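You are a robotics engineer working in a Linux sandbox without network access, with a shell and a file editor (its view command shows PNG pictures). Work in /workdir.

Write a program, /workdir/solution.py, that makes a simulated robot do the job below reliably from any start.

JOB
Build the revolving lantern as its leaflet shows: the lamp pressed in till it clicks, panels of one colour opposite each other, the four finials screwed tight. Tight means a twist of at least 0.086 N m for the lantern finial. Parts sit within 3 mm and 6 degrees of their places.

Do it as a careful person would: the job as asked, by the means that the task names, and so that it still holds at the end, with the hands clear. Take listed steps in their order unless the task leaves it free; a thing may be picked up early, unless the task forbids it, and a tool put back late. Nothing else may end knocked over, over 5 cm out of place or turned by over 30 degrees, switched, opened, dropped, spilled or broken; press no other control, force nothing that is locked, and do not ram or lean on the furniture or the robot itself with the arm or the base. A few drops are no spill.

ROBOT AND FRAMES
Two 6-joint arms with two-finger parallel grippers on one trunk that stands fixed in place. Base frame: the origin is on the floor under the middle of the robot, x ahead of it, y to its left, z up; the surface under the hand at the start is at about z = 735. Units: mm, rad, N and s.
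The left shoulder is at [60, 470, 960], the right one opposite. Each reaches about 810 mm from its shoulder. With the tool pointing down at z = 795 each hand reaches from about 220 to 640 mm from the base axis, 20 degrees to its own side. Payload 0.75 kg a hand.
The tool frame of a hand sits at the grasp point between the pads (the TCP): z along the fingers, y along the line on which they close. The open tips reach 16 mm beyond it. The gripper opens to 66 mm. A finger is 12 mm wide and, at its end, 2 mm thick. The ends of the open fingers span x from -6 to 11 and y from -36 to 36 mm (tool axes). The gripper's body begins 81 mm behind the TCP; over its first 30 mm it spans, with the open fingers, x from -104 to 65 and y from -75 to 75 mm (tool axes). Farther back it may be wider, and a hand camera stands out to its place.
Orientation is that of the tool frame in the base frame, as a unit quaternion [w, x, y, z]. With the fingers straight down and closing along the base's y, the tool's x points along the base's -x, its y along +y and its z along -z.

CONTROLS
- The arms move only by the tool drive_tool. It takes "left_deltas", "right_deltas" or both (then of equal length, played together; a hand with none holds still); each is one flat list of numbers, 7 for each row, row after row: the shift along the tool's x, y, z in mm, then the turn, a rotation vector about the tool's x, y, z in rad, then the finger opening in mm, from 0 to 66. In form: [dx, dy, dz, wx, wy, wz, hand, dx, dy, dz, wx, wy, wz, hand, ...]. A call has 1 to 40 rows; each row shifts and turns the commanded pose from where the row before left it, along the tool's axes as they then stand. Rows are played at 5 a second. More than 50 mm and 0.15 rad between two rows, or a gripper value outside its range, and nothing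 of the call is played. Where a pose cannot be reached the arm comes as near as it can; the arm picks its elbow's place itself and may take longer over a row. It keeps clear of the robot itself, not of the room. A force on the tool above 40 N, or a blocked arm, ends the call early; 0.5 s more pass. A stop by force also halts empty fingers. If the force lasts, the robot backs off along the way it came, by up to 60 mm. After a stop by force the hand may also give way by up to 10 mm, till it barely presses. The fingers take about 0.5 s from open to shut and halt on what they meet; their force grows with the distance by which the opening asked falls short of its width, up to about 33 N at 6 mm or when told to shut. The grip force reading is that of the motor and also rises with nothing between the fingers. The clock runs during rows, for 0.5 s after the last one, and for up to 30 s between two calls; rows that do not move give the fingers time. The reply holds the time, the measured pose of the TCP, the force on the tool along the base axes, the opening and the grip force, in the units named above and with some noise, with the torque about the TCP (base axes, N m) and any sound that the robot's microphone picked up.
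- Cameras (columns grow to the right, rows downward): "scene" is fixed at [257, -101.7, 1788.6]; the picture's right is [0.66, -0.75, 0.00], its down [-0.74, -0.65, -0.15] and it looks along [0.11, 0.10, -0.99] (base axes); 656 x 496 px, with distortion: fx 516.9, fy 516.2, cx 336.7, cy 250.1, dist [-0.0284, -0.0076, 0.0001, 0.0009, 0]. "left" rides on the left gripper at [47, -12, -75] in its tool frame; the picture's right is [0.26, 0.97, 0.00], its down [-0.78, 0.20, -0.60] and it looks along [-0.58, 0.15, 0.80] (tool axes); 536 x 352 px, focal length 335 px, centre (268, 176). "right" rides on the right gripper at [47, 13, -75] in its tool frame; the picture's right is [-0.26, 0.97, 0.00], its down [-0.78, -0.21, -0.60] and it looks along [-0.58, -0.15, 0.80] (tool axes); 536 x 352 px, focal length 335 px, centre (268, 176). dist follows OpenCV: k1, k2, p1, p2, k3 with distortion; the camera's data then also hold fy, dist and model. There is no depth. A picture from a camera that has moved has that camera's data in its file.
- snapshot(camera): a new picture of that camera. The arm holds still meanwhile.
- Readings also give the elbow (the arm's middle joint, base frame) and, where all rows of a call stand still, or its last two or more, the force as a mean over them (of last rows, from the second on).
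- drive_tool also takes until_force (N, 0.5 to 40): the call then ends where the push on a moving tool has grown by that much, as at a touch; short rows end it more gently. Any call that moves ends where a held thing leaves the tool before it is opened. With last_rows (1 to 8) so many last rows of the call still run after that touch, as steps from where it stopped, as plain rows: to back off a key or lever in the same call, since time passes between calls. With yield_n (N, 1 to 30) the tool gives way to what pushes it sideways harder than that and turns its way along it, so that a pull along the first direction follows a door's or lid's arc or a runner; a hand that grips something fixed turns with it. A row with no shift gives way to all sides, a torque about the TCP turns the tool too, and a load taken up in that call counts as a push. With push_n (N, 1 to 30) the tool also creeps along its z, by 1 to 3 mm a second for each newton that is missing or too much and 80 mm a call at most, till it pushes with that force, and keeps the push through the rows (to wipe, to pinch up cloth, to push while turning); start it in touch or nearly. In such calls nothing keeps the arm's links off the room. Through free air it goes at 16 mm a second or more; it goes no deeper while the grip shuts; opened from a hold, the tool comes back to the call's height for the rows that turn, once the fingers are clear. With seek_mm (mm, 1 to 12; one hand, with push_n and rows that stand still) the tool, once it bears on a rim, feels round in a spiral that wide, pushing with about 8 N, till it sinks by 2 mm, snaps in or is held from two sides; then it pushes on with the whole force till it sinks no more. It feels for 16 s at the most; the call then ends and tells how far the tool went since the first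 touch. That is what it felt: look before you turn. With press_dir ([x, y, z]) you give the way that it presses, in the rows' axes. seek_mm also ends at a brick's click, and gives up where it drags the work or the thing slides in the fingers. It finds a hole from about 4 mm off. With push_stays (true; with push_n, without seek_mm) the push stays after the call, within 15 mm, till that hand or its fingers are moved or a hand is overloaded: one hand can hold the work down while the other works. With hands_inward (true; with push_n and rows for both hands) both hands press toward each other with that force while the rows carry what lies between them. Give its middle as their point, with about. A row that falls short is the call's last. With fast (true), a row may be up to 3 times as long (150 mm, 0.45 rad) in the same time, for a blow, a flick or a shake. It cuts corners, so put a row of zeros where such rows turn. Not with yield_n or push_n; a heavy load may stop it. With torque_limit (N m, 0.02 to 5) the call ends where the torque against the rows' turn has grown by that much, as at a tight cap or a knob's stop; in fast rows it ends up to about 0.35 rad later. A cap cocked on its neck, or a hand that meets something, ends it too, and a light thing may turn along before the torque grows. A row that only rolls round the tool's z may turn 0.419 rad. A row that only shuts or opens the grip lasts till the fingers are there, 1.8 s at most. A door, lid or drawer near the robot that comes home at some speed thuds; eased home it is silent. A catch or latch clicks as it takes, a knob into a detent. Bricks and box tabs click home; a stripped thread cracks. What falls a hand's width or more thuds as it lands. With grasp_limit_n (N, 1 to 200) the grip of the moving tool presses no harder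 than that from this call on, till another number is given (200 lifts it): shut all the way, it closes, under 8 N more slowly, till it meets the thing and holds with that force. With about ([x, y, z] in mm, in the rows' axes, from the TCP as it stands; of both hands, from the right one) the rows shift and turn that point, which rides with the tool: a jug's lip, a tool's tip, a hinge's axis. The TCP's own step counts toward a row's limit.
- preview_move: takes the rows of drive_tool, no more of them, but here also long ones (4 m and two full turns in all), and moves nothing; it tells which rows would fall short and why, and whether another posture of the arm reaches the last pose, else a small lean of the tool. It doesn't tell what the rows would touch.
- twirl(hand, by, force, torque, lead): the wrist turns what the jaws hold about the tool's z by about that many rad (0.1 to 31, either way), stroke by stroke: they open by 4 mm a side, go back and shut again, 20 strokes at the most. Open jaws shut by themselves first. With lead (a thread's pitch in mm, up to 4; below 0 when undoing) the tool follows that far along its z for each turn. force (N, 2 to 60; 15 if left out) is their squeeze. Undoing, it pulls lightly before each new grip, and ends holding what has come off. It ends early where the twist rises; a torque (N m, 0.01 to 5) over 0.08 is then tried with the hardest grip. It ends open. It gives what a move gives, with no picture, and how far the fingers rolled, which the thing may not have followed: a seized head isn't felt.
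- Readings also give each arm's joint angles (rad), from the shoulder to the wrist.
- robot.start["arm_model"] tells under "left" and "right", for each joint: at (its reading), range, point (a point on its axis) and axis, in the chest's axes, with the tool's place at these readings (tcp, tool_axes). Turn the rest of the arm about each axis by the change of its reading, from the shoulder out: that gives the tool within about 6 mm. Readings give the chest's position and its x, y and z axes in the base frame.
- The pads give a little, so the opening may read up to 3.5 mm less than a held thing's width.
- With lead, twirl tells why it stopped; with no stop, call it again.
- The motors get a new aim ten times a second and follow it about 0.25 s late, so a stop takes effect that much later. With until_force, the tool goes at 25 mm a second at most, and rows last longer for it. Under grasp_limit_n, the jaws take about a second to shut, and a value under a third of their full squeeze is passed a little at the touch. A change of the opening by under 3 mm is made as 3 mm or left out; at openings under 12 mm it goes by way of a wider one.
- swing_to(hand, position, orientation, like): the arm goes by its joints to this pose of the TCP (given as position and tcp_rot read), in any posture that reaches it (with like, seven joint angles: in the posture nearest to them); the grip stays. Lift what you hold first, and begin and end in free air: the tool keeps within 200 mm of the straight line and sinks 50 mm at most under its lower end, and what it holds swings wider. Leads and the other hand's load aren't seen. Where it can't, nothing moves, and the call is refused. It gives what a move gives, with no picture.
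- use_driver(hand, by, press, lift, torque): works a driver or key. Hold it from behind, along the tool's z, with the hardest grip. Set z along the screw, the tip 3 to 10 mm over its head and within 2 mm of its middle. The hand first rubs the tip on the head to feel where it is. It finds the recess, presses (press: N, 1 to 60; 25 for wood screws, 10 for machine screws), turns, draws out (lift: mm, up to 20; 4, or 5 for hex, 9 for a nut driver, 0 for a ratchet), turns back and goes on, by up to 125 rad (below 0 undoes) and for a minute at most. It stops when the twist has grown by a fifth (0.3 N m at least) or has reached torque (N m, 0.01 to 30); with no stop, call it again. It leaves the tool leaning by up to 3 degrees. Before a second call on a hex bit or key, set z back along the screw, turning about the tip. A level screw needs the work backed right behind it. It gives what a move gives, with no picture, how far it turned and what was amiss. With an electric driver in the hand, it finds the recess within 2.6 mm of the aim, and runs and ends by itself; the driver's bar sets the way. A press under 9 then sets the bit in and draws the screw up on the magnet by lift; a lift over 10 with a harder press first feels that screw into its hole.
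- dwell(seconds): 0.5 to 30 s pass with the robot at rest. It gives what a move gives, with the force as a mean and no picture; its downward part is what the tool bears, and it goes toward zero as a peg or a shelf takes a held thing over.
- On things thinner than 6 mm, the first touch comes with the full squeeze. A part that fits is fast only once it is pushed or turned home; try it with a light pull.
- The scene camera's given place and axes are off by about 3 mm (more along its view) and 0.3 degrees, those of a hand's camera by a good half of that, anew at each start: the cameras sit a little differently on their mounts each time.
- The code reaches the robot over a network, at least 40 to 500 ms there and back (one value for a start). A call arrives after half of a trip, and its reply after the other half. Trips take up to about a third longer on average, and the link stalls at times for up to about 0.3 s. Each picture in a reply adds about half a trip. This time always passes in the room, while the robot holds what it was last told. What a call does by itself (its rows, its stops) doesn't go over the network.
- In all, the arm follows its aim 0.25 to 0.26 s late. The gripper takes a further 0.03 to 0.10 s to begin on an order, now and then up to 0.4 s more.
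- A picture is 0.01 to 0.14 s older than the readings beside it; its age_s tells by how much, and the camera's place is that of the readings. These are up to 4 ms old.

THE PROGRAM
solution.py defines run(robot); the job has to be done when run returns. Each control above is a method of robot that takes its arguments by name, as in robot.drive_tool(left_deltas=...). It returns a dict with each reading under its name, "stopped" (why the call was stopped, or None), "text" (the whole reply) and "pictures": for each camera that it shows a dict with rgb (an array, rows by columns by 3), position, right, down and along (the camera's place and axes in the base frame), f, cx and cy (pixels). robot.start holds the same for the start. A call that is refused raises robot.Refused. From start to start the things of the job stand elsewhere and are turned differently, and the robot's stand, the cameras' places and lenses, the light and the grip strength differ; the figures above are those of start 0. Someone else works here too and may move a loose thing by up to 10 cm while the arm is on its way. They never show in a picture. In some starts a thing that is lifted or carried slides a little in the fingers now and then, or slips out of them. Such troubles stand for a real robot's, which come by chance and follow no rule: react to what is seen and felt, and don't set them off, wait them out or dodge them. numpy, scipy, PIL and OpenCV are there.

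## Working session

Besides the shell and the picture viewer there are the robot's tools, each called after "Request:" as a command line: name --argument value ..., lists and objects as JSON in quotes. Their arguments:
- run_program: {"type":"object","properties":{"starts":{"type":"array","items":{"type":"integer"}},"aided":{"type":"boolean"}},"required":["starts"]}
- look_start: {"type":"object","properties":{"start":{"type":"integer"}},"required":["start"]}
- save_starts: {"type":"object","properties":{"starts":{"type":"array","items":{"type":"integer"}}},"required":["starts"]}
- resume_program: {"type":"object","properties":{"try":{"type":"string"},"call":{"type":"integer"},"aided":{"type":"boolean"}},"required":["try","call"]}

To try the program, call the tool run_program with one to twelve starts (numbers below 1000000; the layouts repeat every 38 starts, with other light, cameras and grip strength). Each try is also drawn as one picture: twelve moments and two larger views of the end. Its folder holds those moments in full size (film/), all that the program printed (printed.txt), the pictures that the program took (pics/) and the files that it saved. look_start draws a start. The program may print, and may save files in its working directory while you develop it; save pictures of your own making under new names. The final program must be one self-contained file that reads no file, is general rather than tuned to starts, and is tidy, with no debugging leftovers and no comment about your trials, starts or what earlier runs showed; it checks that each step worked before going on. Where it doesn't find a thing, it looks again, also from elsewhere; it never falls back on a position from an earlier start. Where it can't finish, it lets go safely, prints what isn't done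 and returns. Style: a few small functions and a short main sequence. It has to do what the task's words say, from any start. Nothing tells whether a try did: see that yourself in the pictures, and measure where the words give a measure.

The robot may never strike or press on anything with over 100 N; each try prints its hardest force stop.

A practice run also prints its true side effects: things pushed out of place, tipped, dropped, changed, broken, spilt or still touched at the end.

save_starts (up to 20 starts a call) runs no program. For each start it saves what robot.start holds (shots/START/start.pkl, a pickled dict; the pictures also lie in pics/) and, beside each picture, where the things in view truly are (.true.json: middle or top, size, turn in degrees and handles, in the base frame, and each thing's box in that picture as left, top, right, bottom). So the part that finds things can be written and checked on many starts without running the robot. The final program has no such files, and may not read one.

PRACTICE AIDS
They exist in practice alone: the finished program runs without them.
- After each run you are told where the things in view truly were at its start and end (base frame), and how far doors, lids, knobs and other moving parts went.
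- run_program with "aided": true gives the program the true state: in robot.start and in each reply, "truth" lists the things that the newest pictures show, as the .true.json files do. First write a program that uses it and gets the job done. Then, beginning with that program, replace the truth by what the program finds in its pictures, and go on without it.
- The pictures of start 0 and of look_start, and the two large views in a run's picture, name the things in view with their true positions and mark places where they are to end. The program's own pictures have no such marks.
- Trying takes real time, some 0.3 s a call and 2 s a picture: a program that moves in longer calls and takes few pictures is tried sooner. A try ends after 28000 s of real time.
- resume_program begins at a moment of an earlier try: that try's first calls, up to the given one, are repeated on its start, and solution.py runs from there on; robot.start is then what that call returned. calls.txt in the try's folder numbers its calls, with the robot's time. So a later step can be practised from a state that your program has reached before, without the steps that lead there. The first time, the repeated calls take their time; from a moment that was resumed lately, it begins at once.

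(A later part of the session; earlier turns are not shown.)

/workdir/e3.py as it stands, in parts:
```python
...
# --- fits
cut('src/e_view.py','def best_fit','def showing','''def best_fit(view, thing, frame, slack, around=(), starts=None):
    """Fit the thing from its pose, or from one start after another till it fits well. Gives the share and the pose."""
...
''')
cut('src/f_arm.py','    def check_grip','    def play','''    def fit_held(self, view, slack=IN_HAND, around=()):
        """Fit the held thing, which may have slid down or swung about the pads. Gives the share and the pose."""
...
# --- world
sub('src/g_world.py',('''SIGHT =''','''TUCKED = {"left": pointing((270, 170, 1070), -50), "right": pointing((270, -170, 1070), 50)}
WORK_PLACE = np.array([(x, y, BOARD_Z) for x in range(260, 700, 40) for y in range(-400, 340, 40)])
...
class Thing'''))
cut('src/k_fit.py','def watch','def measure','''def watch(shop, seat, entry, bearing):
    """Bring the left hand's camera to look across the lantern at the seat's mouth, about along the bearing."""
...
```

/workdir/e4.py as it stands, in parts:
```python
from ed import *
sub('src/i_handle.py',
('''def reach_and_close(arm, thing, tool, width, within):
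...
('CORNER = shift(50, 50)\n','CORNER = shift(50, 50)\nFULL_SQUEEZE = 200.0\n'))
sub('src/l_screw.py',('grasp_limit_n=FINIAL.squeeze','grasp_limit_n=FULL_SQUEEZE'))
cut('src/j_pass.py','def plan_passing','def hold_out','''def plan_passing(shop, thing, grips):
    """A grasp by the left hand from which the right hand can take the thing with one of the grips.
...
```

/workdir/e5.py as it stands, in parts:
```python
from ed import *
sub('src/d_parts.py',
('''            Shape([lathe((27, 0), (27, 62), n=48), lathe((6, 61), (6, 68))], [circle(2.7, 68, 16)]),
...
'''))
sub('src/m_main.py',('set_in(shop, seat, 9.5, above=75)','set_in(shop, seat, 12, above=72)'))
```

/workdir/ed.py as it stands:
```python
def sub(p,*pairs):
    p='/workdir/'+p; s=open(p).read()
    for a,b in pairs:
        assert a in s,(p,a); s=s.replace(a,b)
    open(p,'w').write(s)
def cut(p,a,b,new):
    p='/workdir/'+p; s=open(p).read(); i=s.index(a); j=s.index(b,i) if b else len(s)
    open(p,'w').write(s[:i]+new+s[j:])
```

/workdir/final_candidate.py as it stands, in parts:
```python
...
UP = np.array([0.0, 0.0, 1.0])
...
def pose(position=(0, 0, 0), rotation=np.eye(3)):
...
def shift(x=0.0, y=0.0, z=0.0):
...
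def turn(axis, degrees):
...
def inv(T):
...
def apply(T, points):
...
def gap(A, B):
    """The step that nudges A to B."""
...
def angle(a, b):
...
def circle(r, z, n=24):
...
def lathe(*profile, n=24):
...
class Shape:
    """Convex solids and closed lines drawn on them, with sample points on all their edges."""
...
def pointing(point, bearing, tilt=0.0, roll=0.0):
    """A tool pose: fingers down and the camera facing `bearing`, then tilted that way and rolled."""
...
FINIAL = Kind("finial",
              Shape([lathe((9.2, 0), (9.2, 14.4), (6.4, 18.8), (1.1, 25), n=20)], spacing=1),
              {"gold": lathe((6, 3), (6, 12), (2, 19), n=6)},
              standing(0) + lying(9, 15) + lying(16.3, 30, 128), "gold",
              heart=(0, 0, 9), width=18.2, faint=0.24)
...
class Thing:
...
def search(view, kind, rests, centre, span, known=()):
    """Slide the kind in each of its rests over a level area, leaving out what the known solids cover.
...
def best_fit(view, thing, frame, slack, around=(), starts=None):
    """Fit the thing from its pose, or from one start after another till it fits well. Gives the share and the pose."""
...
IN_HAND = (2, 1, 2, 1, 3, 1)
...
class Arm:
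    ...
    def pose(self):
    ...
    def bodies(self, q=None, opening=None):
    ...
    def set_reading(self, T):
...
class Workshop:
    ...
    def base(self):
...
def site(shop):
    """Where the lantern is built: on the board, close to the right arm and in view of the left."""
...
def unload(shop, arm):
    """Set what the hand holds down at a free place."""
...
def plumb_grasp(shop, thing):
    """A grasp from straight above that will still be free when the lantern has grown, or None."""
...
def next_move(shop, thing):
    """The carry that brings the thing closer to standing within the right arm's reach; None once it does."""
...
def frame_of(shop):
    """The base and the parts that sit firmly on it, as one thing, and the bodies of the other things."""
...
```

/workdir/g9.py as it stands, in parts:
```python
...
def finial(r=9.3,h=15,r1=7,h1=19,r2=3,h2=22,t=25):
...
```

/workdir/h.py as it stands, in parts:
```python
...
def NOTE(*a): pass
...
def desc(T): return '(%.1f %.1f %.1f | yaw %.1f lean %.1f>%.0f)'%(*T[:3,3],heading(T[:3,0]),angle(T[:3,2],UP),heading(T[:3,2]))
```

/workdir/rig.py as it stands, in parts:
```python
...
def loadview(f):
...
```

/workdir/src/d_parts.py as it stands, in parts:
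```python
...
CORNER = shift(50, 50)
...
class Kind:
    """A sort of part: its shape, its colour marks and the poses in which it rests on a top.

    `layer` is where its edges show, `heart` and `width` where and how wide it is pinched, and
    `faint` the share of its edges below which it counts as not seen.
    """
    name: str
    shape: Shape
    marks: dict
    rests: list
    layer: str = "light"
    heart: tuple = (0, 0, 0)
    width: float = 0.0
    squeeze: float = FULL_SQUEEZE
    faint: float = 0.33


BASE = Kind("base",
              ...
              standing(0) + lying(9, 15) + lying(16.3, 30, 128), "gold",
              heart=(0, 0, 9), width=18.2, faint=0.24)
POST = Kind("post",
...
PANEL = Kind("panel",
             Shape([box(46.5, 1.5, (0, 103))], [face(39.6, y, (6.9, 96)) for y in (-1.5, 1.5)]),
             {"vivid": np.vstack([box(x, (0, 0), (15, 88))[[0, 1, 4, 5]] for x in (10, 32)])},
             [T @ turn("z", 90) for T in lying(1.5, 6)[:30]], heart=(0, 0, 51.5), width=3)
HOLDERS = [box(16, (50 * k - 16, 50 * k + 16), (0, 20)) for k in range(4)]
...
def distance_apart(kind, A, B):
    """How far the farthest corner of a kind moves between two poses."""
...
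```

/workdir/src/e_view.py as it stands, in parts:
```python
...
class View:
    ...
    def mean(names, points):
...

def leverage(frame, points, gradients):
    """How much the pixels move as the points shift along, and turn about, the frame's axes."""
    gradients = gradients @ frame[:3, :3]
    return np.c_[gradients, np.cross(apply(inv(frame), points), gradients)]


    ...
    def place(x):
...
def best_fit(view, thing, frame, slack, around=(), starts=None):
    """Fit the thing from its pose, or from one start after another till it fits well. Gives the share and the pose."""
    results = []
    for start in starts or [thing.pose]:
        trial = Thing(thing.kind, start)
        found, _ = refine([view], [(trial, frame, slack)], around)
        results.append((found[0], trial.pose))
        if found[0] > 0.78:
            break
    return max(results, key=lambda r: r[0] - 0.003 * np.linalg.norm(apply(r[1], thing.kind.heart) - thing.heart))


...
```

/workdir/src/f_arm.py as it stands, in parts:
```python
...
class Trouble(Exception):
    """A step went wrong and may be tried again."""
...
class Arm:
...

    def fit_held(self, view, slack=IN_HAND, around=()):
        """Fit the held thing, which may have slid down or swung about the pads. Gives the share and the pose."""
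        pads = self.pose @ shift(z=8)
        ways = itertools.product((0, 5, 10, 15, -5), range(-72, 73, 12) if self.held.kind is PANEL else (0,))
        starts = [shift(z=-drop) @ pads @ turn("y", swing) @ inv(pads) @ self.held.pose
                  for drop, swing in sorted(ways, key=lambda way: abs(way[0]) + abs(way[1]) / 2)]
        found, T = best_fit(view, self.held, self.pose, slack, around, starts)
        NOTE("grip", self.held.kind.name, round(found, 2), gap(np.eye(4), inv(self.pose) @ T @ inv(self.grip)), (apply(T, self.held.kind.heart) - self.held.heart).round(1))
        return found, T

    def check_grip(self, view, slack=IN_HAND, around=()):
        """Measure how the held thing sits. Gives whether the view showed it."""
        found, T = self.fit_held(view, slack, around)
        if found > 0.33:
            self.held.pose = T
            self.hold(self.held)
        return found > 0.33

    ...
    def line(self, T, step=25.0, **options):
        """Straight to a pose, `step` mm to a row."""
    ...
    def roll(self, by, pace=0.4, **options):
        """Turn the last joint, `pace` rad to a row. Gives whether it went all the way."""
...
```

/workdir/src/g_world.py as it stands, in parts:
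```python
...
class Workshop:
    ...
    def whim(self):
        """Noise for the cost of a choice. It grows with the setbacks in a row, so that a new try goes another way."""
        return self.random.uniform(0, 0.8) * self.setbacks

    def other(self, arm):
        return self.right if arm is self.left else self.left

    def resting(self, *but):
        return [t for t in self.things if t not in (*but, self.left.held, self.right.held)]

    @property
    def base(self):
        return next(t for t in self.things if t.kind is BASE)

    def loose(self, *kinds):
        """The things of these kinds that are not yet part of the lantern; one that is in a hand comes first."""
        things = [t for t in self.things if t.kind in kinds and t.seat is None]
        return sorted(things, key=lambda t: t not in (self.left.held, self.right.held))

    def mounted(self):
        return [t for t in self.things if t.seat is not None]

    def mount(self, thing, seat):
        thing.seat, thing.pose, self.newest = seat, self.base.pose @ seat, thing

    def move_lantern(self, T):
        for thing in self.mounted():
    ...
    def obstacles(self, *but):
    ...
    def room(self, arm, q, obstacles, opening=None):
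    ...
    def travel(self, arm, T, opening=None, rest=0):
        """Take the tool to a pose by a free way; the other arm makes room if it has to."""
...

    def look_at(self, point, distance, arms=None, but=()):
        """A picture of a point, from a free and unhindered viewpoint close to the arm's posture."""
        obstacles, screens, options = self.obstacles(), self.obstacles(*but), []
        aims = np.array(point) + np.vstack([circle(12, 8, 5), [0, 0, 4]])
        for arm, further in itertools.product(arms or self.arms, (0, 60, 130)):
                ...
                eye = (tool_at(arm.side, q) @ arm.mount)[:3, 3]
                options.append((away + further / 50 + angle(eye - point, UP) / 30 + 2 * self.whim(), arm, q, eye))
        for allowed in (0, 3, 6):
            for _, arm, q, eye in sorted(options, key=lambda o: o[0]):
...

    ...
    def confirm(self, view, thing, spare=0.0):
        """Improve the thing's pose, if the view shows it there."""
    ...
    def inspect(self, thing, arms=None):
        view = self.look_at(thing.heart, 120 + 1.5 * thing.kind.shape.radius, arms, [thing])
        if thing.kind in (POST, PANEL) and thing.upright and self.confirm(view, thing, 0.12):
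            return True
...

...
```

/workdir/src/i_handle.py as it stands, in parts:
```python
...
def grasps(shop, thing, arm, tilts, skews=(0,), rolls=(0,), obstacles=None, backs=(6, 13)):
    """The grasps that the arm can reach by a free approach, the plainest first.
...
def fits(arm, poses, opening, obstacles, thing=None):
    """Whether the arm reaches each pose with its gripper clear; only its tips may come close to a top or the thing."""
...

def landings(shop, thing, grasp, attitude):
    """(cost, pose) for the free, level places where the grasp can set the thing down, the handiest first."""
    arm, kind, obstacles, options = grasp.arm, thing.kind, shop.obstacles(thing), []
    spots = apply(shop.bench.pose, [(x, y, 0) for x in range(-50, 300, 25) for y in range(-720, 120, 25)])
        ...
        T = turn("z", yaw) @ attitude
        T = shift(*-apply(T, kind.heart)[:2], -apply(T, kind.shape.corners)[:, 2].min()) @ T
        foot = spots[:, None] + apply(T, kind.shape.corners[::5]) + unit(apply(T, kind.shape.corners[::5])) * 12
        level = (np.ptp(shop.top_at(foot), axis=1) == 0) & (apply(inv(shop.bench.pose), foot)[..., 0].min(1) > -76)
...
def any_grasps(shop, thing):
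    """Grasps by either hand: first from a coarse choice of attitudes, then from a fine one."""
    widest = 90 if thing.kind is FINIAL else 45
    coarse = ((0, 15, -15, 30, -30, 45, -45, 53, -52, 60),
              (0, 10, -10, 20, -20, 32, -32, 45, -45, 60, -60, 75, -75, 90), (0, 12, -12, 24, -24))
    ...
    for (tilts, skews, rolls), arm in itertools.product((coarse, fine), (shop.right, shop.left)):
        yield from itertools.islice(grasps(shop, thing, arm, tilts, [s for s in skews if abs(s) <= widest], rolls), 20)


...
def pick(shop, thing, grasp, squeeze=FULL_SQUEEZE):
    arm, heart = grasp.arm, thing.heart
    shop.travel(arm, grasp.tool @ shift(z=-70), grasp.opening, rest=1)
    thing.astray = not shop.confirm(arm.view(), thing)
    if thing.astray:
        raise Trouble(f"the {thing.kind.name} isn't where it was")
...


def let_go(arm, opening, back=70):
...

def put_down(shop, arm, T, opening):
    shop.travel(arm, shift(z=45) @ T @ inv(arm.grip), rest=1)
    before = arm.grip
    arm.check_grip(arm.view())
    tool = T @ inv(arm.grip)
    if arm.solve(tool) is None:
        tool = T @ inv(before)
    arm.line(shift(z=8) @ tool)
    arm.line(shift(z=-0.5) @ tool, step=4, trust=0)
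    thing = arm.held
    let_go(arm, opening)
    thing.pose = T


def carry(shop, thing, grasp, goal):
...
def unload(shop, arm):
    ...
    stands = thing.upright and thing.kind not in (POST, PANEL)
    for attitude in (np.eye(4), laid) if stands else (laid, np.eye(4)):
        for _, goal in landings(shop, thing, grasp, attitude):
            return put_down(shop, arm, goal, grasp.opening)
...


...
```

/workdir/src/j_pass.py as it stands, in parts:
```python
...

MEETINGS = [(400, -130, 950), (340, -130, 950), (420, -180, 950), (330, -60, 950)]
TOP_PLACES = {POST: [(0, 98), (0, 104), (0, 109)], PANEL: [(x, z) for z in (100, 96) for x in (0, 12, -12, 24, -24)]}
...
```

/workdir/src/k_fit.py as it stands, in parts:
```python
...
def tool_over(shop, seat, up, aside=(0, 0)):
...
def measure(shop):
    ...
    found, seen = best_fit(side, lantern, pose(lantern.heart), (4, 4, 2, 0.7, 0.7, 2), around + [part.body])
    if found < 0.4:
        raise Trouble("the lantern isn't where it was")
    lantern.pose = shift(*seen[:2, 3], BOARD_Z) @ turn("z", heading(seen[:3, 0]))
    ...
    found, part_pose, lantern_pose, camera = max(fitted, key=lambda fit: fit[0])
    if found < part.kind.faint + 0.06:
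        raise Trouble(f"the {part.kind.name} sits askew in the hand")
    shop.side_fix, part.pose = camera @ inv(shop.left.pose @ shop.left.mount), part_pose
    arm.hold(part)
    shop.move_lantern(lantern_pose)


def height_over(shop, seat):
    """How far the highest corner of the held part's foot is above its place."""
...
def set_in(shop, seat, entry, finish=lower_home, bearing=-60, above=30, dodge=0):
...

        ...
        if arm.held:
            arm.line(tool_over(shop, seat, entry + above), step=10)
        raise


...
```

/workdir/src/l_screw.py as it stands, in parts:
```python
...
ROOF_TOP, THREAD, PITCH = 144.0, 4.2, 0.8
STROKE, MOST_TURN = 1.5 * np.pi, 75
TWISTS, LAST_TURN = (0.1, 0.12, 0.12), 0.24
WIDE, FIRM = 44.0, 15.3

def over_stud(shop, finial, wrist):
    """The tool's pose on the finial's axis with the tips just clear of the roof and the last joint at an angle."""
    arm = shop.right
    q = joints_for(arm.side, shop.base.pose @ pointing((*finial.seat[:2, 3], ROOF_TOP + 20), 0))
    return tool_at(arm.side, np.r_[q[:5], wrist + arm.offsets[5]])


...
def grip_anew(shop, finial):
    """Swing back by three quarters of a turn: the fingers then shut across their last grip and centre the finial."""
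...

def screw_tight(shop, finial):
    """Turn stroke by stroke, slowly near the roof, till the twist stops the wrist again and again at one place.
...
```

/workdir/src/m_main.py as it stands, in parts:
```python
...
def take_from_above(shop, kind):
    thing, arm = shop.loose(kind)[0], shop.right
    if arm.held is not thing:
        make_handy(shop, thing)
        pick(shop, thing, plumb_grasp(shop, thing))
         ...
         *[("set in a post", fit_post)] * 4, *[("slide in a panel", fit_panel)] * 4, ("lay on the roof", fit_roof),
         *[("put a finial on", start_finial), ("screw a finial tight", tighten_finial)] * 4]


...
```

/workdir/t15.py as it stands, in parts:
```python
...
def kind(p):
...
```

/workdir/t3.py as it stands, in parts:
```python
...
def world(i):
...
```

```bash
cd /workdir && cat > t43.py <<'E'
from rig import *
import h,re,multiprocessing as mp
h.NOTE=lambda *a:None
solid=lathe((9.2, 0), (9.2, 14.4), (6.4, 18.8), (1.1, 25), n=20)
SH=[Shape([solid],spacing=1),Shape([solid],[circle(2.6,0,16)],spacing=1)]
FL=shift(z=11.5)@turn('y',180)@shift(z=-11.5)
def cases():
    for r in sorted(glob.glob('runs/033_*')):
        L=open(r+'/log.txt').read().splitlines()
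        for i,l in enumerate(L):
            m=re.search(r'fit v(\d+) finial',l)
            if m and '> pick' in L[i-1]: yield 'pick',r+'/v/%04d_bfinial.pkl'%int(m[1])
            elif m and 'NOTE grip finial' in L[i+1]: yield 'put',r+'/v/%04d_bfinial.pkl'%int(m[1])
            m=re.search(r'fit v\[(\d+), (\d+)\] finial',l)
            if m and int(m[1])%3==0: yield 'side',r+'/v/%04d_finial.pkl'%int(m[2])
def job(a):
    tag,f=a; v,shop,things=loadview(f); t=things[0]; out=[]
    arm=shop.right if tag=='side' else next((x for x in shop.arms if x.held),None)
    if tag=='side': v.hand+=arm.bodies()[:1]
    for s in SH:
        FINIAL.shape=s
        for F in (np.eye(4),FL):
            tr=Thing(FINIAL,t.pose@F)
            out.append(best_fit(v,tr,*( (pose(tr.heart),(3,3,1,1,1,2)) if tag=='pick' else (arm.pose,IN_HAND)))[0])
    return tag,t.upright,angle(v.camera[:3,3]-t.heart,t.pose[:3,2]),out,f
if __name__=='__main__':
    cv2.setNumThreads(1)
    R=mp.Pool(2).map(job,list(cases())); pickle.dump(R,open('t43.pkl','wb'))
    for tag in ('pick','put','side'):
      for up in (True,False):
        for lo,hi in ((0,25),(25,40),(40,60),(60,120),(120,140),(140,180)):
            o=np.array([r[3] for r in R if r[0]==tag and r[1]==up and lo<=r[2]<hi])
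            if len(o): print(tag,up,(lo,hi),len(o),'right',np.percentile(o[:,0],[0,50]),'diff',np.percentile(o[:,0]-o[:,1],[0,10,50]),'| hole right',np.percentile(o[:,2],[0,50]),'diff',np.percentile(o[:,2]-o[:,3],[0,10,50]))
E
time python t43.py
```

```text
pick True (0, 25) 51 right [0.48 0.77] diff [0.14 0.18 0.28] | hole right [0.48 0.77] diff [0.2  0.26 0.34]
pick False (40, 60) 2 right [0.82 0.84] diff [0.37 0.38 0.41] | hole right [0.82 0.84] diff [0.42 0.43 0.45]
pick False (60, 120) 78 right [0.65 0.83] diff [0.26 0.34 0.44] | hole right [0.59 0.83] diff [0.27 0.39 0.49]
pick False (120, 140) 8 right [0.57 0.77] diff [0.1  0.16 0.32] | hole right [0.54 0.71] diff [0.06 0.1  0.25]
pick False (140, 180) 1 right [0.82 0.82] diff [0.07 0.07 0.07] | hole right [0.78 0.78] diff [0.03 0.03 0.03]
put True (25, 40) 2 right [0.61 0.64] diff [0.07 0.08 0.1 ] | hole right [0.61 0.64] diff [0.11 0.12 0.16]
put True (60, 120) 48 right [0.59 0.75] diff [0.34 0.4  0.51] | hole right [0.59 0.75] diff [0.36 0.41 0.51]
put False (40, 60) 2 right [0.73 0.75] diff [0.39 0.39 0.39] | hole right [0.73 0.75] diff [0.42 0.42 0.45]
put False (60, 120) 28 right [0.22 0.75] diff [-0.05  0.38  0.45] | hole right [0.18 0.71] diff [-0.1   0.34  0.43]
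put False (120, 140) 6 right [0.62 0.67] diff [0.21 0.22 0.26] | hole right [0.56 0.65] diff [0.16 0.16 0.23]
put False (140, 180) 4 right [0.34 0.62] diff [0.02 0.04 0.08] | hole right [0.3  0.58] diff [-0.01  0.    0.04]
side True (60, 120) 62 right [0.5  0.81] diff [0.05 0.11 0.25] | hole right [0.5  0.81] diff [0.05 0.11 0.25]
real	1m2.500s
user	1m55.486s
sys	0m4.608s
```

```bash
cd /workdir && cat > p1.py <<'E'
from ed import *
sub('src/d_parts.py',
('''    `layer` is where its edges show, `heart` and `width` where and how wide it is pinched, and
    `faint` the share of its edges below which it counts as not seen.
''','''    `layer` is where its edges show, `heart` and `width` where and how wide it is pinched, and `faint`
    and `sure` the shares of its edges that have to be found when it rests and when it is held.
'''),
("    faint: float = 0.33\n","    faint: float = 0.33\n    sure: float = 0.39\n"),
("width=18.2, faint=0.24)","width=18.2, faint=0.24, sure=0.35)"),
("heart=(0, 0, 51.5), width=3)","heart=(0, 0, 51.5), width=3, sure=0.6)"),
('''    @property
    def upright(self):
        return angle(self.pose[:3, 2], UP) < 25
''','''    @property
    def upright(self):
        return angle(self.pose[:3, 2], UP) < 25

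    @property
    def likenesses(self):
        """Its pose and, for a finial, the pose end for end, which looks much the same."""
        return [self.pose] + [self.pose @ shift(z=24) @ turn("y", 180)] * (self.kind is FINIAL)
'''))
sub('src/e_view.py',
("    for start in starts or [thing.pose]:\n","    for start in starts or thing.likenesses:\n"),
('''    return max(results, key=lambda r: r[0] - 0.003 * np.linalg.norm(apply(r[1], thing.kind.heart) - thing.heart))
''','''    return max(results, key=lambda r: r[0] - 0.003 * min(20, distance_apart(thing.kind, r[1], thing.pose)))
'''),
('''def leverage(''','''def search_plane(view, panel):
    """Poses in the panel's own plane at which the view shows it, best first."""
    plane, flat = panel.pose @ pose(PANEL.heart) @ turn("x", 90), copy.copy(view)
    flat.camera = inv(plane) @ view.camera
    rests = [turn("z", a) @ inv(plane) @ panel.pose for a in range(-90, 90, 4)]
    return [plane @ T for _, T in search(flat, PANEL, rests, np.zeros(3), 90)]


def leverage('''))
cut('src/f_arm.py','    def fit_held(','        NOTE("grip"','''    def fit_held(self, view, slack=IN_HAND, around=()):
        """Fit the held thing, which may have slid or swung between the pads. Gives the share and the pose."""
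        def starts():
            yield from self.held.likenesses
            if self.held.kind is PANEL:
                yield from search_plane(view, self.held)[:5]
            yield from (shift(z=-drop) @ self.held.pose for drop in (5, -5, 10, 15))

        found, T = best_fit(view, self.held, self.pose, slack, around, starts())
''')
sub('src/f_arm.py',("found > 0.33","found > self.held.kind.sure"))
sub('src/g_world.py',
('''arms=None, but=()):
        """A picture of a point, from a free and unhindered viewpoint close to the arm's posture."""
''','''arms=None, but=(), slant=90):
        """A picture of a point, from a free and unhindered viewpoint close to the arm's posture.

        Views that are more than `slant` degrees off the vertical are avoided.
        """
'''),
('''                options.append((away + further / 50 + angle(eye - point, UP) / 30 + 2 * self.whim(), arm, q, eye))
''','''                low = angle(eye - point, UP) / 30 + max(0, angle(eye - point, UP) - slant) / 6
                options.append((away + further / 50 + low + 2 * self.whim(), arm, q, eye))
'''),
('''        view = self.look_at(thing.heart, 120 + 1.5 * thing.kind.shape.radius, arms, [thing])
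''','''        slant = 35 if thing.kind is FINIAL else 90
        view = self.look_at(thing.heart, 120 + 1.5 * thing.kind.shape.radius, arms, [thing], slant)
'''))
sub('src/i_handle.py',
('''    arm, heart = grasp.arm, thing.heart
''','''    arm, heart, axis = grasp.arm, thing.heart, thing.pose[:3, 2]
'''),
('''    thing.astray = not shop.confirm(arm.view(), thing)
''','''    thing.astray = not shop.confirm(arm.view(), thing) or angle(thing.pose[:3, 2], axis) > 45
'''))
cut('src/i_handle.py','def put_down(','    arm.line(shift(z=-0.5)','''def put_down(shop, arm, T, opening):
    """Set the held thing down at a pose, allowing for how it sits in the hand as far as the gripper has room."""
    thing, planned = arm.held, T @ inv(arm.grip)
    shop.travel(arm, shift(z=45) @ planned, rest=1)
    arm.check_grip(arm.view())
    tool, landed = T @ inv(arm.grip), planned @ arm.grip
    if angle(landed[:3, 2], T[:3, 2]) > 60:
        raise Trouble(f"the {thing.kind.name} has turned in the hand")
    if not fits(arm, [tool], opening, shop.obstacles()):
        bottom, sunk = (apply(at, thing.kind.shape.corners)[:, 2].min() for at in (T, landed))
        tool = shift(z=max(0, bottom - sunk)) @ planned
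        NOTE("no room", gap(planned, T @ inv(arm.grip)), bottom - sunk)
    arm.line(shift(z=8) @ tool, step=12)
''')
sub('src/i_handle.py',
('''    thing = arm.held
    let_go(arm, opening)
    thing.pose = T
''','''    let_go(arm, opening)
    thing.pose = T
'''),
('''    for attitude in (np.eye(4), laid) if stands else (laid, np.eye(4)):
''','''    tipped = pointing((0, 0, 0), 0, 40) @ arm.grip
    for attitude in (np.eye(4), laid, tipped) if stands else (laid, np.eye(4), tipped):
'''))
sub('src/k_fit.py',
("    if found < part.kind.faint + 0.06:\n","    if found < part.kind.sure:\n"),
('''    shop.move_lantern(lantern_pose)
''','''    shop.move_lantern(lantern_pose)
    if part_pose[2, 2] < 0:
        raise Trouble(f"the {part.kind.name} is upside down in the hand")
'''),
('''    arm = shop.right
    shop.travel(arm, tool_over(shop, seat, entry + above, (0, dodge)))
''','''    arm, clear = shop.right, tool_over(shop, seat, entry + above, (0, dodge))
    shop.travel(arm, clear)
'''),
("            arm.line(tool_over(shop, seat, entry + above), step=10)\n","            arm.line(shift(z=gap(arm.pose, clear)[2]) @ arm.pose, step=10)\n"))
sub('src/l_screw.py',("TWISTS, LAST_TURN = (0.1, 0.12, 0.12), 0.24\n","TWIST, TIGHT_READING = 0.1, 0.25\n"))
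cut('src/l_screw.py','def screw_tight(','','''def pull_tight(arm):
    """Turn on in small steps. Gives whether the wrist came to bear, beyond its friction, a tight finial's twist."""
    readings = []
    for _ in range(8):
        arm.roll(0.06)
        readings.append(arm.reply["right_moment"][2])
        NOTE("pull", readings[-1], round(arm.read[5], 3), arm.width)
        if len(readings) > 1 and min(readings[-2:]) > TIGHT_READING:
            return True
    return False


def screw_tight(shop, finial):
    """Turn stroke by stroke, slowly near the roof, till the twist stops the wrist; then pull the finial tight.

    If the pads slip before that, the twist has to stop three new grips at one place.
    """
    arm, total, stops = shop.right, 0, 0
    while stops < 3:
        if total > MOST_TURN:
            raise Trouble("the finial doesn't get tight")
        if total or arm.read[5] > STROKE / 2 - 0.2 or arm.width < FIRM:
            grip_anew(shop, finial)
        before, rise = arm.read[5], finial.seat[2, 3] - ROOF_TOP
        through = arm.roll(STROKE / 2 - before, 0.125 if rise < 1 else 0.4, torque_limit=TWIST)
        turned = arm.read[5] - before
        total += max(turned, 0.2)
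        shop.mount(finial, shift(z=-min(rise, PITCH * turned / 2 / np.pi)) @ finial.seat)
        stops = 0 if through or arm.width < FIRM else stops + 1 if turned < 1 else 1
        NOTE("roll", round(total, 2), stops, round(turned, 2), arm.width, apply(inv(finial.pose), arm.pose[:3, 3]))
        if stops and pull_tight(arm):
            return
''')
sub('src/m_main.py',
('''    thing, arm = shop.loose(kind)[0], shop.right
    if arm.held is not thing:
''','''    """Have a part of the kind upright in the right hand; one that sits badly or keeps failing is taken anew."""
    thing, arm = shop.loose(kind)[0], shop.right
    if arm.held is not thing or angle(arm.grip[:3, 2], -UP) > 30 or shop.setbacks >= 3:
'''),
('''         *[("put a finial on", start_finial), ("screw a finial tight", tighten_finial)] * 4]
''','''         *[("put a finial on", start_finial), ("screw a finial tight", tighten_finial),
           ("see where the lantern stands", find_lantern)] * 4]
'''))
E
python p1.py && python lint.py | grep -v "unused local"
cat > t44.py <<'E'
"""held panel: recover from big swings; lantern share in side views"""
from rig import *
import h,re,multiprocessing as mp
h.NOTE=lambda *a:None
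def cases():
    for r in sorted(glob.glob('runs/033_*')):
        L=open(r+'/log.txt').read().splitlines()
        for i,l in enumerate(L):
            m=re.search(r'fit v(\d+) panel',l)
            if m and 'NOTE grip panel' in L[i+1]: yield 'left',r+'/v/%04d_bpanel.pkl'%int(m[1])
            m=re.search(r'fit v\[(\d+), (\d+)\] panel',l)
            if m and int(m[1])%7==0: yield 'side',r+'/v/%04d_panel.pkl'%int(m[2])
def job(a):
    tag,f=a; v,shop,things=loadview(f); t=things[0]; rng=np.random.default_rng(abs(hash(f))%1000); out=[]
    arm=shop.right if tag=='side' else shop.left
    if tag=='side': v.hand+=arm.bodies()[:1]; args=(IN_HAND,[x.body for x in shop.mounted()])
    else: args=((3, 2, 3, 1.5, 4, 1.5), arm.bodies()[:1])
    for sw,sl in ((10,4),(25,10),(80,45)):
        c=t.pose@pose(PANEL.heart)
        arm.held.pose=c@shift(rng.uniform(-sl,sl),0,rng.uniform(-sl,sl))@turn('y',rng.choice([-1,1])*sw*rng.uniform(.6,1))@inv(c)@t.pose
        t0=time.time(); fo,T=arm.fit_held(v,*args); out.append((fo,distance_apart(PANEL,T,t.pose),time.time()-t0))
    return tag,f,np.array(out)
if __name__=='__main__':
    cv2.setNumThreads(1)
    R=mp.Pool(2).map(job,list(cases()))
    for tag in ('left','side'):
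        o=np.array([r[2] for r in R if r[0]==tag]); print(tag,len(o),'min share',o[:,:,0].min(0),'err med',np.median(o[:,:,1],0),'time',o[:,:,2].mean(0))
    for tag,f,o in R:
        if (o[:,1]>4).any() or (o[:,0]<.6).any(): print(tag,f,o[:,:2].ravel())
E
time python t44.py
```

```text
unused globals {'run'}
unused methods []
long lines []
left 48 min share [0.79 0.79 0.78] err med [0.58 0.52 0.58] time [0.19 2.67 2.54]
side 27 min share [0.8  0.77 0.78] err med [0.76 0.62 0.65] time [0.57 2.37 2.29]
left runs/033_start59/v/0526_bpanel.pkl [  0.95   1.2    0.96   1.3    0.78 103.17]
side runs/033_start95/v/0575_panel.pkl [0.93 1.19 0.79 7.65 0.95 1.54]
real	3m34.294s
user	6m38.993s
sys	0m3.181s
```

```bash
cd /workdir && cat > p2.py <<'E'
from ed import *
sub('src/d_parts.py',
('''    `layer` is where its edges show, `heart` and `width` where and how wide it is pinched, and `faint`
    and `sure` the shares of its edges that have to be found when it rests and when it is held.
''','''    `layer` is where its edges show, `heart` and `width` where and how wide it is pinched. Of its edges the
    share `faint` has to be found when it rests and `sure` when it is held; with `good` no better fit is sought.
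'''),
("    sure: float = 0.39\n","    sure: float = 0.39\n    good: float = 0.78\n"),
("sure=0.6)","sure=0.6, good=0.87)"))
sub('src/e_view.py',("        if found[0] > 0.78:\n","        if found[0] > thing.kind.good:\n"))
E
python p2.py; cat > t45.py <<'E'
"""lantern share in side views"""
from rig import *
import h,re,multiprocessing as mp
h.NOTE=lambda *a:None
def cases():
    for r in sorted(glob.glob('runs/03[23]_*')):
        for l in open(r+'/log.txt'):
            m=re.search(r'fit v\[(\d+), (\d+)\] (\w+)',l)
            if m and int(m[1])%3==0: yield m[3],r+'/v/%04d_%s.pkl'%(int(m[2]),m[3])
def job(a):
    tag,f=a; v,shop,things=loadview(f); part,lan=things; v.hand+=shop.right.bodies()[:1]; around=frame_of(shop)[1]; out=[]
    T=lan.pose
    for F in (shift(1.5,-1.5),CORNER@turn('z',25)@inv(CORNER),shift(20,-15)):
        lan.pose=T@F; out.append(best_fit(v,lan,pose(lan.heart),(4,4,2,.7,.7,2),around+[part.body])[0])
    return tag,f,out
if __name__=='__main__':
    cv2.setNumThreads(1)
    R=mp.Pool(2).map(job,sorted(set(cases())))
    for tag in ('lamp','drum','post','panel','roof','finial'):
        o=np.array([r[2] for r in R if r[0]==tag]); print(tag,len(o),'right',np.percentile(o[:,0],[0,5,50]),'turned',np.percentile(o[:,1],[50,95,100]),'shifted',np.percentile(o[:,2],[50,95,100]))
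E
time python t45.py
```

```text
lamp 26 right [0.73 0.73 0.84] turned [0.21 0.26 0.29] shifted [0.32 0.36 0.52]
drum 18 right [0.74 0.77 0.85] turned [0.18 0.27 0.28] shifted [0.31 0.35 0.36]
post 100 right [0.69 0.73 0.82] turned [0.29 0.41 0.48] shifted [0.37 0.49 0.53]
panel 118 right [0.66 0.69 0.82] turned [0.34 0.53 0.56] shifted [0.44 0.55 0.6 ]
roof 15 right [0.79 0.8  0.85] turned [0.58 0.68 0.71] shifted [0.63 0.8  0.85]
finial 96 right [0.69 0.73 0.82] turned [0.23 0.43 0.48] shifted [0.3  0.53 0.6 ]
real	5m21.599s
user	9m54.109s
sys	0m32.038s
```

```bash
cd /workdir && python - <<'E'
from ed import *
sub('src/k_fit.py',("    if found < 0.4:\n        raise Trouble(\"the lantern isn't","    if found < 0.55:\n        raise Trouble(\"the lantern isn't"))
E
cat t13.py
```

```text
"""offline handover with slides: runs the real pass_over with stubs"""
from t3 import *
import h, multiprocessing as mp
def place(arm,T):
    arm.set_reading(T); arm.anchor()
def one(i):
    cv2.setNumThreads(1); rng=np.random.default_rng(i+int(os.environ.get('SEED',0)))
    shop=world(i); base=shop.things[8]; base.pose=site(shop); base.seat=np.eye(4); out=[]; t0=time.time()
    drum=next(t for t in shop.things if t.kind is DRUM); shop.things=shop.things[3::-1]+shop.things[4:9]+[drum]; shop.mount(drum,shift(z=39))
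    for a in shop.arms:
        place(a,PARKED[a.side]); a.follow=(lambda a: lambda path,**k: a.set_reading(tool_at(a.side,path[-1])))(a); a.view=lambda: None
    st={}
    def take(shop,t,grips):
        g=plan_passing(shop,t,grips); shop.travel(shop.left,g.tool@shift(z=-70),g.opening)
        place(shop.left,g.tool); shop.left.held=t; shop.left.grip=g.grip; shop.left.opening=3; place(shop.left,shift(z=32)@g.tool)
        d,sw=rng.uniform(0,SL),rng.uniform(-SW,SW)*(1 if t.kind is PANEL else .4)
        st['true']=shift(z=8)@turn('y',sw)@shift(z=-8)@g.grip@shift(z=-d); st['o']='%s d%d s%d'%(t.kind.name[:2],d,sw)
    def check(*a):
        shop.left.grip=st['true']; shop.left.held.pose=shop.left.pose@shop.left.grip; return True
    h.take_out=take; shop.left.check_grip=check; h.best_fit=lambda v,t,*a:(1,t.pose); h.reach_and_close=lambda arm,t,T,*a:place(arm,T); h.let_go=lambda arm,o:setattr(arm,'held',None)
    for n,t in enumerate(shop.things[:8]):
        t1=time.time()
        if t.kind is POST: seats=[turn('z',90*n)@shift(50,50,31)@turn('z',180)]
        else: seats=[turn('z',90*n)@shift(0,50,31)]; seats.append(seats[0]@turn('z',180))
        o=''
        for k in range(3):
            try:
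                pass_over(shop,t,seats); G=inv(shop.right.grip); o+=' x%d z%d t%d'%(round(G[0,3]),round(G[2,3]),round(angle(G[:3,2],-UP))); break
            except Trouble as e: o+=' (%s)'%str(e)[4:22]
        else: o+=' FAIL'
        if time.time()-t1>6: o+=' %ds'%(time.time()-t1)
        shop.left.held=shop.right.held=None; shop.mount(t,seats[0]); place(shop.right,PARKED['right'])
        out.append(st['o']+o)
    return '%d %s'%(i,'|'.join(out if V else [o for o in out if '(' in o or o.endswith('s')]))
V=int(os.environ.get('V',0)); SL=float(os.environ.get('SL',22)); SW=float(os.environ.get('SW',25))
if __name__=='__main__':
    for r in mp.Pool(2).imap(one,list(map(int,sys.argv[1:])) or range(38)): print(r,flush=True)
```

```bash
cd /workdir && python - <<'E'
from ed import *
sub('src/j_pass.py',("MEETINGS = [(400, -130, 950), (340, -130, 950), (420, -180, 950), (330, -60, 950)]","MEETINGS = [(400, -130, 975), (340, -130, 975), (420, -180, 975), (330, -60, 975), (330, -60, 950)]"))
E
time timeout 560 python t13.py 0 2 5 9 12 13 15 16 19 20 21 32 | cut -c1-250
```

```text
0 
2 
5 
9 
12 
13 
15 
16 
19 
20 
21 
32 
real	0m48.525s
user	1m33.281s
sys	0m0.165s
```

```bash
cd /workdir && cat > t46.py <<'E'
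from t3 import *
import h
for i in (0,15,20):
    shop=world(i); base=shop.things[8]; base.pose=site(shop); base.seat=np.eye(4)
    f=next(t for t in shop.things if t.kind is FINIAL); shop.things=[base,f]
    f.pose=shift(450,-400,735); g=plumb_grasp(shop,f)
    f.pose=f.likenesses[1]; t0=time.time()
    try:
        gr,goal=next_move(shop,f); print(i,'upside down ->',desc(gr.tool),desc(goal),round(time.time()-t0))
    except Trouble as e: print(i,e)
    a=shop.right; a.set_reading(shift(z=150)@g.tool); a.held=f; a.grip=inv(g.tool)@f.pose; a.width=18; a.set_reading(a.pose)
    h.put_down=lambda shop,arm,T,o:print('  put',desc(T),desc(T@inv(arm.grip)))
    t0=time.time()
    try: unload(shop,a)
    except Trouble as e: print(i,e)
    print('  ',round(time.time()-t0))
E
timeout 500 python t46.py
```

```text
0 no way to take the finial
0 no place to put the finial
   5
15 no way to take the finial
15 no place to put the finial
   5
20 no way to take the finial
20 no place to put the finial
   5
```

```bash
cd /workdir && cat t3.py | head -40
```

```text
from h import *
from tr import truth
class R:
    start=pickle.load(open('shots/0/start.pkl','rb'))
def world(i):
    shop=Workshop(R); TT=truth(i)
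    P=sorted([t['centre'] for t in TT if 'post' in t['name']],key=lambda c:c[1]); Q=sorted([t['centre'] for t in TT if 'panel' in t['name']])
    yaw=np.median([t['yaw'] for t in TT if 'panel' in t['name']])+90
    B=shift(Q[-1][0],Q[-1][1],744)@turn('z',yaw)@shift(-246.5,-90.2); shop.bench=Thing(BENCH,B)
    shop.things=[Thing(POST,B@T) for T in POST_HOLDERS]+[Thing(PANEL,B@T) for T in PANEL_HOLDERS]
    for k in (BASE,ROOF,DRUM,LAMP,FINIAL):
        for t in TT:
            if t['name'].endswith(k.name):
                tilt=t['tilt'] if t['tilt']>45 else 0
                T=pose(t['centre'])@turn('z',t['yaw'])@turn('y',90 if 70<tilt<100 else tilt)@pose(-k.shape.middle); th=Thing(k,T)
                th.pose=shift(z=shop.top_at(apply(T,k.shape.corners)).max()-apply(T,k.shape.corners)[:,2].min())@T; shop.things.append(th)
    return shop
def handy(shop,t):
    o=t.kind.name[0]
    try:
        for n in range(5):
            m=next_move(shop,t)
            if m is None: break
            o+=' %s%d'%(m[0].arm.side[0].upper(),angle(m[0].tool[:3,2],-UP)+.5)+('w%d'%m[0].width if m[0].width!=t.kind.width else ''); t.pose=m[1]
        else: o+=' LOOP'
    except Trouble as e: o+=' FAIL'
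    return o
if __name__=='__main__':
  for i in list(map(int,sys.argv[1:])) or range(38):
    shop=world(i); out=[]; t0=time.time(); base=shop.things[8]
    loose=sorted(shop.things[9:],key=lambda t:(t.kind is not LAMP,np.linalg.norm(t.heart-SHOULDER['right'])))
    first=[t for t in loose if in_the_way(shop,t)]
    out+=[handy(shop,t) for t in first]
    try: g,base.pose=plan_base_move(shop,base); out.append('BASE %d'%angle(g.tool[:3,2],-UP))
    except Trouble: out.append('BASE FAIL')
    out+=[handy(shop,t) for t in loose if t not in first]
    late=[t for t,o in zip([t for t in loose if t not in first],out[len(first)+1:]) if 'FAIL' in o or 'LOOP' in o]
    shop.things=shop.things[8:]; out+=['LATE '+handy(shop,t) for t in late]
    print(i,'|'.join(out),'%.0fs'%(time.time()-t0),flush=True)
```

```bash
cd /workdir && python - <<'E'
from ed import *
sub('src/i_handle.py',
('''def landings(shop, thing, grasp, attitude):
    """(cost, pose) for the free, level places where the grasp can set the thing down, the handiest first."""
''','''def landings(shop, thing, grasp, attitude, short=0):
    """(cost, pose) for the free, level places where the grasp can set the thing down, the handiest first.

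    The poses lie `short` mm above the top.
    """
'''),
("-apply(T, kind.shape.corners)[:, 2].min()) @ T\n        foot","short - apply(T, kind.shape.corners)[:, 2].min()) @ T\n        foot"),
('''    for attitude in (np.eye(4), laid, tipped) if stands else (laid, np.eye(4), tipped):
        for _, goal in landings(shop, thing, grasp, attitude):
''','''    attitudes = (np.eye(4), laid, tipped) if stands else (laid, np.eye(4), tipped)
    for attitude, short in itertools.product(attitudes, (0, 4)):
        for _, goal in landings(shop, thing, grasp, attitude, short):
'''),
('''    widest = 90 if thing.kind is FINIAL else 45
''','''    widest, backs = 90 if thing.kind is FINIAL else 45, (13,) if thing.pose[2, 2] < -0.9 else (6, 13)
'''),
('''        yield from itertools.islice(grasps(shop, thing, arm, tilts, [s for s in skews if abs(s) <= widest], rolls), 20)
''','''        skews = [skew for skew in skews if abs(skew) <= widest]
        yield from itertools.islice(grasps(shop, thing, arm, tilts, skews, rolls, backs=backs), 20)
'''))
E
timeout 500 python t46.py
```

```text
0 upside down -> (456.5 -400.0 761.3 | yaw 180.0 lean 150.0>180) (454.4 -295.9 753.2 | yaw 75.0 lean 90.0>75) 8
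  put (433.7 -490.8 758.9 | yaw -169.3 lean 140.0>30) (437.1 -488.9 754.3 | yaw -150.0 lean 140.0>30)
   7
15 upside down -> (456.5 -400.0 761.3 | yaw 180.0 lean 150.0>180) (489.2 -296.9 753.2 | yaw 105.0 lean 90.0>105) 8
  put (422.4 -481.3 758.9 | yaw 115.7 lean 140.0>-45) (425.1 -484.0 754.3 | yaw 135.0 lean 140.0>-45)
   7
20 upside down -> (456.5 -400.0 761.3 | yaw 180.0 lean 150.0>180) (439.3 -329.8 753.2 | yaw 60.0 lean 90.0>60) 7
  put (419.9 -500.7 758.9 | yaw -169.3 lean 140.0>30) (423.2 -498.8 754.3 | yaw -150.0 lean 140.0>30)
   7
```

```bash
cd /workdir && python lint.py | grep -v "unused local"; python build.py && python build.py dev
```

```text
unused globals {'run'}
unused methods []
long lines []
1988 lines; longest 120
```

Request:
run_program --starts '[40,91,58,93]'

```text
start 40: the program ran to its end; ended at 1863 s after 992 calls; force stops 0; side effects: none; picture: runs/041_start40/film.png
truly, at the start (base frame, mm): lantern base middle [549.0, -5.0, 759.0], turned -27.0 degrees; lantern drum middle [403.0, -31.0, 775.0], turned 36.0 degrees; lantern post middle [365.0, 205.0, 815.0], turned -90.0 degrees; lantern post middle [365.0, 155.0, 815.0], turned -90.0 degrees; lantern post middle [365.0, 105.0, 815.0], turned -90.0 degrees; lantern post middle [364.0, 55.0, 815.0], turned -90.0 degrees; red lantern panel middle [468.0, 144.0, 795.0], turned -90.0 degrees; yellow lantern panel middle [564.0, 144.0, 795.0], turned -90.0 degrees; red lantern panel middle [516.0, 144.0, 795.0], turned -90.0 degrees; yellow lantern panel middle [612.0, 144.0, 795.0], turned -90.0 degrees; lantern roof middle [499.0, -210.0, 760.0], turned -178.0 degrees; spindle lamp middle [294.0, -216.0, 753.0], turned 170.0 degrees; lantern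 finial middle [430.0, -99.0, 753.0], turned 152.0 degrees; lantern finial middle [319.0, -306.0, 753.0], turned 125.0 degrees; lantern finial middle [345.0, -259.0, 753.0], turned 85.0 degrees; lantern finial middle [529.0, -333.0, 744.0], turned -162.0 degrees
truly, at the end (base frame, mm): lantern base middle [371.0, -206.0, 759.0], turned -1.0 degrees; lantern drum middle [371.0, -206.0, 816.0], turned 21.0 degrees; lantern post middle [421.0, -157.0, 826.0], turned 178.0 degrees; lantern post middle [420.0, -257.0, 827.0], turned 86.0 degrees; red lantern panel middle [371.0, -256.0, 827.0], turned 180.0 degrees; yellow lantern panel middle [421.0, -207.0, 826.0], turned -90.0 degrees; lantern roof middle [371.0, -207.0, 896.0], turned -90.0 degrees; lantern finial middle [420.0, -256.0, 900.0], turned 88.0 degrees; lantern finial middle [421.0, -157.0, 900.0], turned 37.0 degrees; lantern finial middle [321.0, -256.0, 900.0], turned -9.0 degrees; lantern finial middle [322.0, -155.0, 900.0], turned 75.0 degrees

start 91: the program ran to its end; ended at 1914 s after 1001 calls; force stops 0; side effects: none; picture: runs/041_start91/film.png
truly, at the start (base frame, mm): lantern base middle [540.0, -41.0, 759.0], turned -93.0 degrees; lantern drum middle [364.0, -293.0, 775.0], turned 0.0 degrees; lantern post middle [386.0, 211.0, 815.0], turned -93.0 degrees; lantern post middle [384.0, 161.0, 815.0], turned -93.0 degrees; lantern post middle [382.0, 111.0, 815.0], turned -93.0 degrees; lantern post middle [380.0, 61.0, 815.0], turned -93.0 degrees; red lantern panel middle [487.0, 147.0, 795.0], turned -93.0 degrees; yellow lantern panel middle [583.0, 142.0, 795.0], turned -93.0 degrees; red lantern panel middle [535.0, 144.0, 795.0], turned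 -93.0 degrees; yellow lantern panel middle [631.0, 140.0, 795.0], turned -93.0 degrees; lantern roof middle [499.0, -329.0, 759.0], turned 111.0 degrees; spindle lamp middle [428.0, 7.0, 758.0], turned 39.0 degrees; lantern finial middle [529.0, 54.0, 753.0], turned -114.0 degrees; lantern finial middle [328.0, -223.0, 753.0], turned -120.0 degrees; lantern finial middle [430.0, -79.0, 753.0], turned -18.0 degrees; lantern finial middle [295.0, -318.0, 744.0], turned 173.0 degrees
truly, at the end (base frame, mm): lantern base middle [371.0, -211.0, 759.0], turned -93.0 degrees; lantern drum middle [371.0, -211.0, 816.0], turned 38.0 degrees; lantern post middle [423.0, -164.0, 826.0], turned 174.0 degrees; lantern post middle [324.0, -159.0, 826.0], turned -96.0 degrees; lantern post middle [318.0, -258.0, 826.0], turned -5.0 degrees; lantern post middle [418.0, -264.0, 826.0], turned 84.0 degrees; red lantern panel middle [368.0, -261.0, 826.0], turned 177.0 degrees; yellow lantern panel middle [321.0, -209.0, 826.0], turned 87.0 degrees; red lantern panel middle [373.0, -161.0, 826.0], turned 178.0 degrees; yellow lantern panel middle [421.0, -214.0, 826.0], turned -93.0 degrees; lantern roof middle [371.0, -212.0, 896.0], turned 178.0 degrees; lantern finial middle [418.0, -264.0, 900.0], turned -93.0 degrees; lantern finial middle [318.0, -258.0, 900.0], turned -66.0 degrees; lantern finial middle [423.0, -164.0, 900.0], turned 153.0 degrees

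start 58: the program ran to its end; ended at 2143 s after 1111 calls; force stops 0; side effects: none; picture: runs/041_start58/film.png
truly, at the start (base frame, mm): lantern base middle [481.0, -19.0, 759.0], turned 100.0 degrees; lantern drum middle [353.0, -84.0, 775.0], turned -73.0 degrees; lantern post middle [326.0, 169.0, 815.0], turned -88.0 degrees; lantern post middle [327.0, 119.0, 815.0], turned -88.0 degrees; lantern post middle [329.0, 69.0, 815.0], turned -88.0 degrees; lantern post middle [330.0, 20.0, 815.0], turned -88.0 degrees; red lantern panel middle [431.0, 113.0, 795.0], turned -88.0 degrees; yellow lantern panel middle [527.0, 116.0, 795.0], turned -88.0 degrees; red lantern panel middle [479.0, 114.0, 795.0], turned -88.0 degrees; yellow lantern panel middle [575.0, 118.0, 795.0], turned -88.0 degrees; lantern roof middle [502.0, -237.0, 760.0], turned -30.0 degrees; spindle lamp middle [471.0, 214.0, 758.0], turned -121.0 degrees; lantern finial middle [312.0, -294.0, 753.0], turned 28.0 degrees; lantern finial middle [317.0, -16.0, 753.0], turned 62.0 degrees; lantern finial middle [629.0, -163.0, 753.0], turned 105.0 degrees; lantern work board middle [568.0, -68.0, 749.0], turned -88.0 degrees
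truly, at the end (base frame, mm): lantern base middle [342.0, -215.0, 759.0], turned 92.0 degrees; lantern drum middle [341.0, -215.0, 816.0], turned -92.0 degrees; lantern post middle [294.0, -266.0, 827.0], turned 1.0 degrees; red lantern panel middle [344.0, -265.0, 826.0], turned -178.0 degrees; yellow lantern panel middle [292.0, -216.0, 826.0], turned -88.0 degrees; yellow lantern panel middle [392.0, -213.0, 826.0], turned -87.0 degrees; lantern roof middle [342.0, -215.0, 896.0], turned 3.0 degrees; lantern finial middle [390.0, -164.0, 900.0], turned -27.0 degrees; lantern finial middle [291.0, -166.0, 901.0], turned -47.0 degrees; lantern finial middle [294.0, -266.0, 901.0], turned 64.0 degrees; lantern finial middle [394.0, -263.0, 900.0], turned -66.0 degrees
trouble: the finial is upside down in the hand

start 93: the program ran to its end; ended at 2135 s after 1021 calls; force stops 0; side effects: none; picture: runs/041_start93/film.png
truly, at the start (base frame, mm): lantern base middle [543.0, -25.0, 759.0], turned -89.0 degrees; lantern drum middle [432.0, 93.0, 775.0], turned -106.0 degrees; lantern post middle [372.0, 216.0, 815.0], turned -89.0 degrees; lantern post middle [373.0, 166.0, 815.0], turned -89.0 degrees; lantern post middle [375.0, 116.0, 815.0], turned -89.0 degrees; lantern post middle [376.0, 66.0, 815.0], turned -89.0 degrees; red lantern panel middle [477.0, 159.0, 795.0], turned -89.0 degrees; yellow lantern panel middle [573.0, 161.0, 795.0], turned -89.0 degrees; red lantern panel middle [525.0, 160.0, 795.0], turned -89.0 degrees; yellow lantern panel middle [621.0, 162.0, 795.0], turned -89.0 degrees; lantern roof middle [614.0, -270.0, 760.0], turned 84.0 degrees; spindle lamp middle [330.0, -7.0, 758.0], turned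 162.0 degrees; lantern finial middle [370.0, -72.0, 753.0], turned 98.0 degrees; lantern finial middle [516.0, -116.0, 753.0], turned -119.0 degrees; lantern finial middle [643.0, -139.0, 753.0], turned 22.0 degrees; lantern finial middle [470.0, -129.0, 753.0], turned -61.0 degrees
truly, at the end (base frame, mm): lantern base middle [391.0, -212.0, 759.0], turned -89.0 degrees; lantern drum middle [392.0, -212.0, 816.0], turned -134.0 degrees; lantern post middle [440.0, -162.0, 826.0], turned 179.0 degrees; lantern post middle [441.0, -262.0, 826.0], turned 87.0 degrees; red lantern panel middle [391.0, -263.0, 826.0], turned -179.0 degrees; yellow lantern panel middle [441.0, -212.0, 826.0], turned -89.0 degrees; lantern roof middle [390.0, -213.0, 896.0], turned 91.0 degrees; lantern finial middle [440.0, -162.0, 900.0], turned -1.0 degrees; lantern finial middle [341.0, -163.0, 900.0], turned 37.0 degrees; lantern finial middle [442.0, -262.0, 900.0], turned 53.0 degrees; lantern finial middle [341.0, -263.0, 900.0], turned -42.0 degrees
trouble: the finial isn't where it was
trouble: the right arm was stopped: stopped in row 4 (right hand): the held thing left the tool; the commanded pose is now the measured one
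trouble: the finial slipped from the right hand
```

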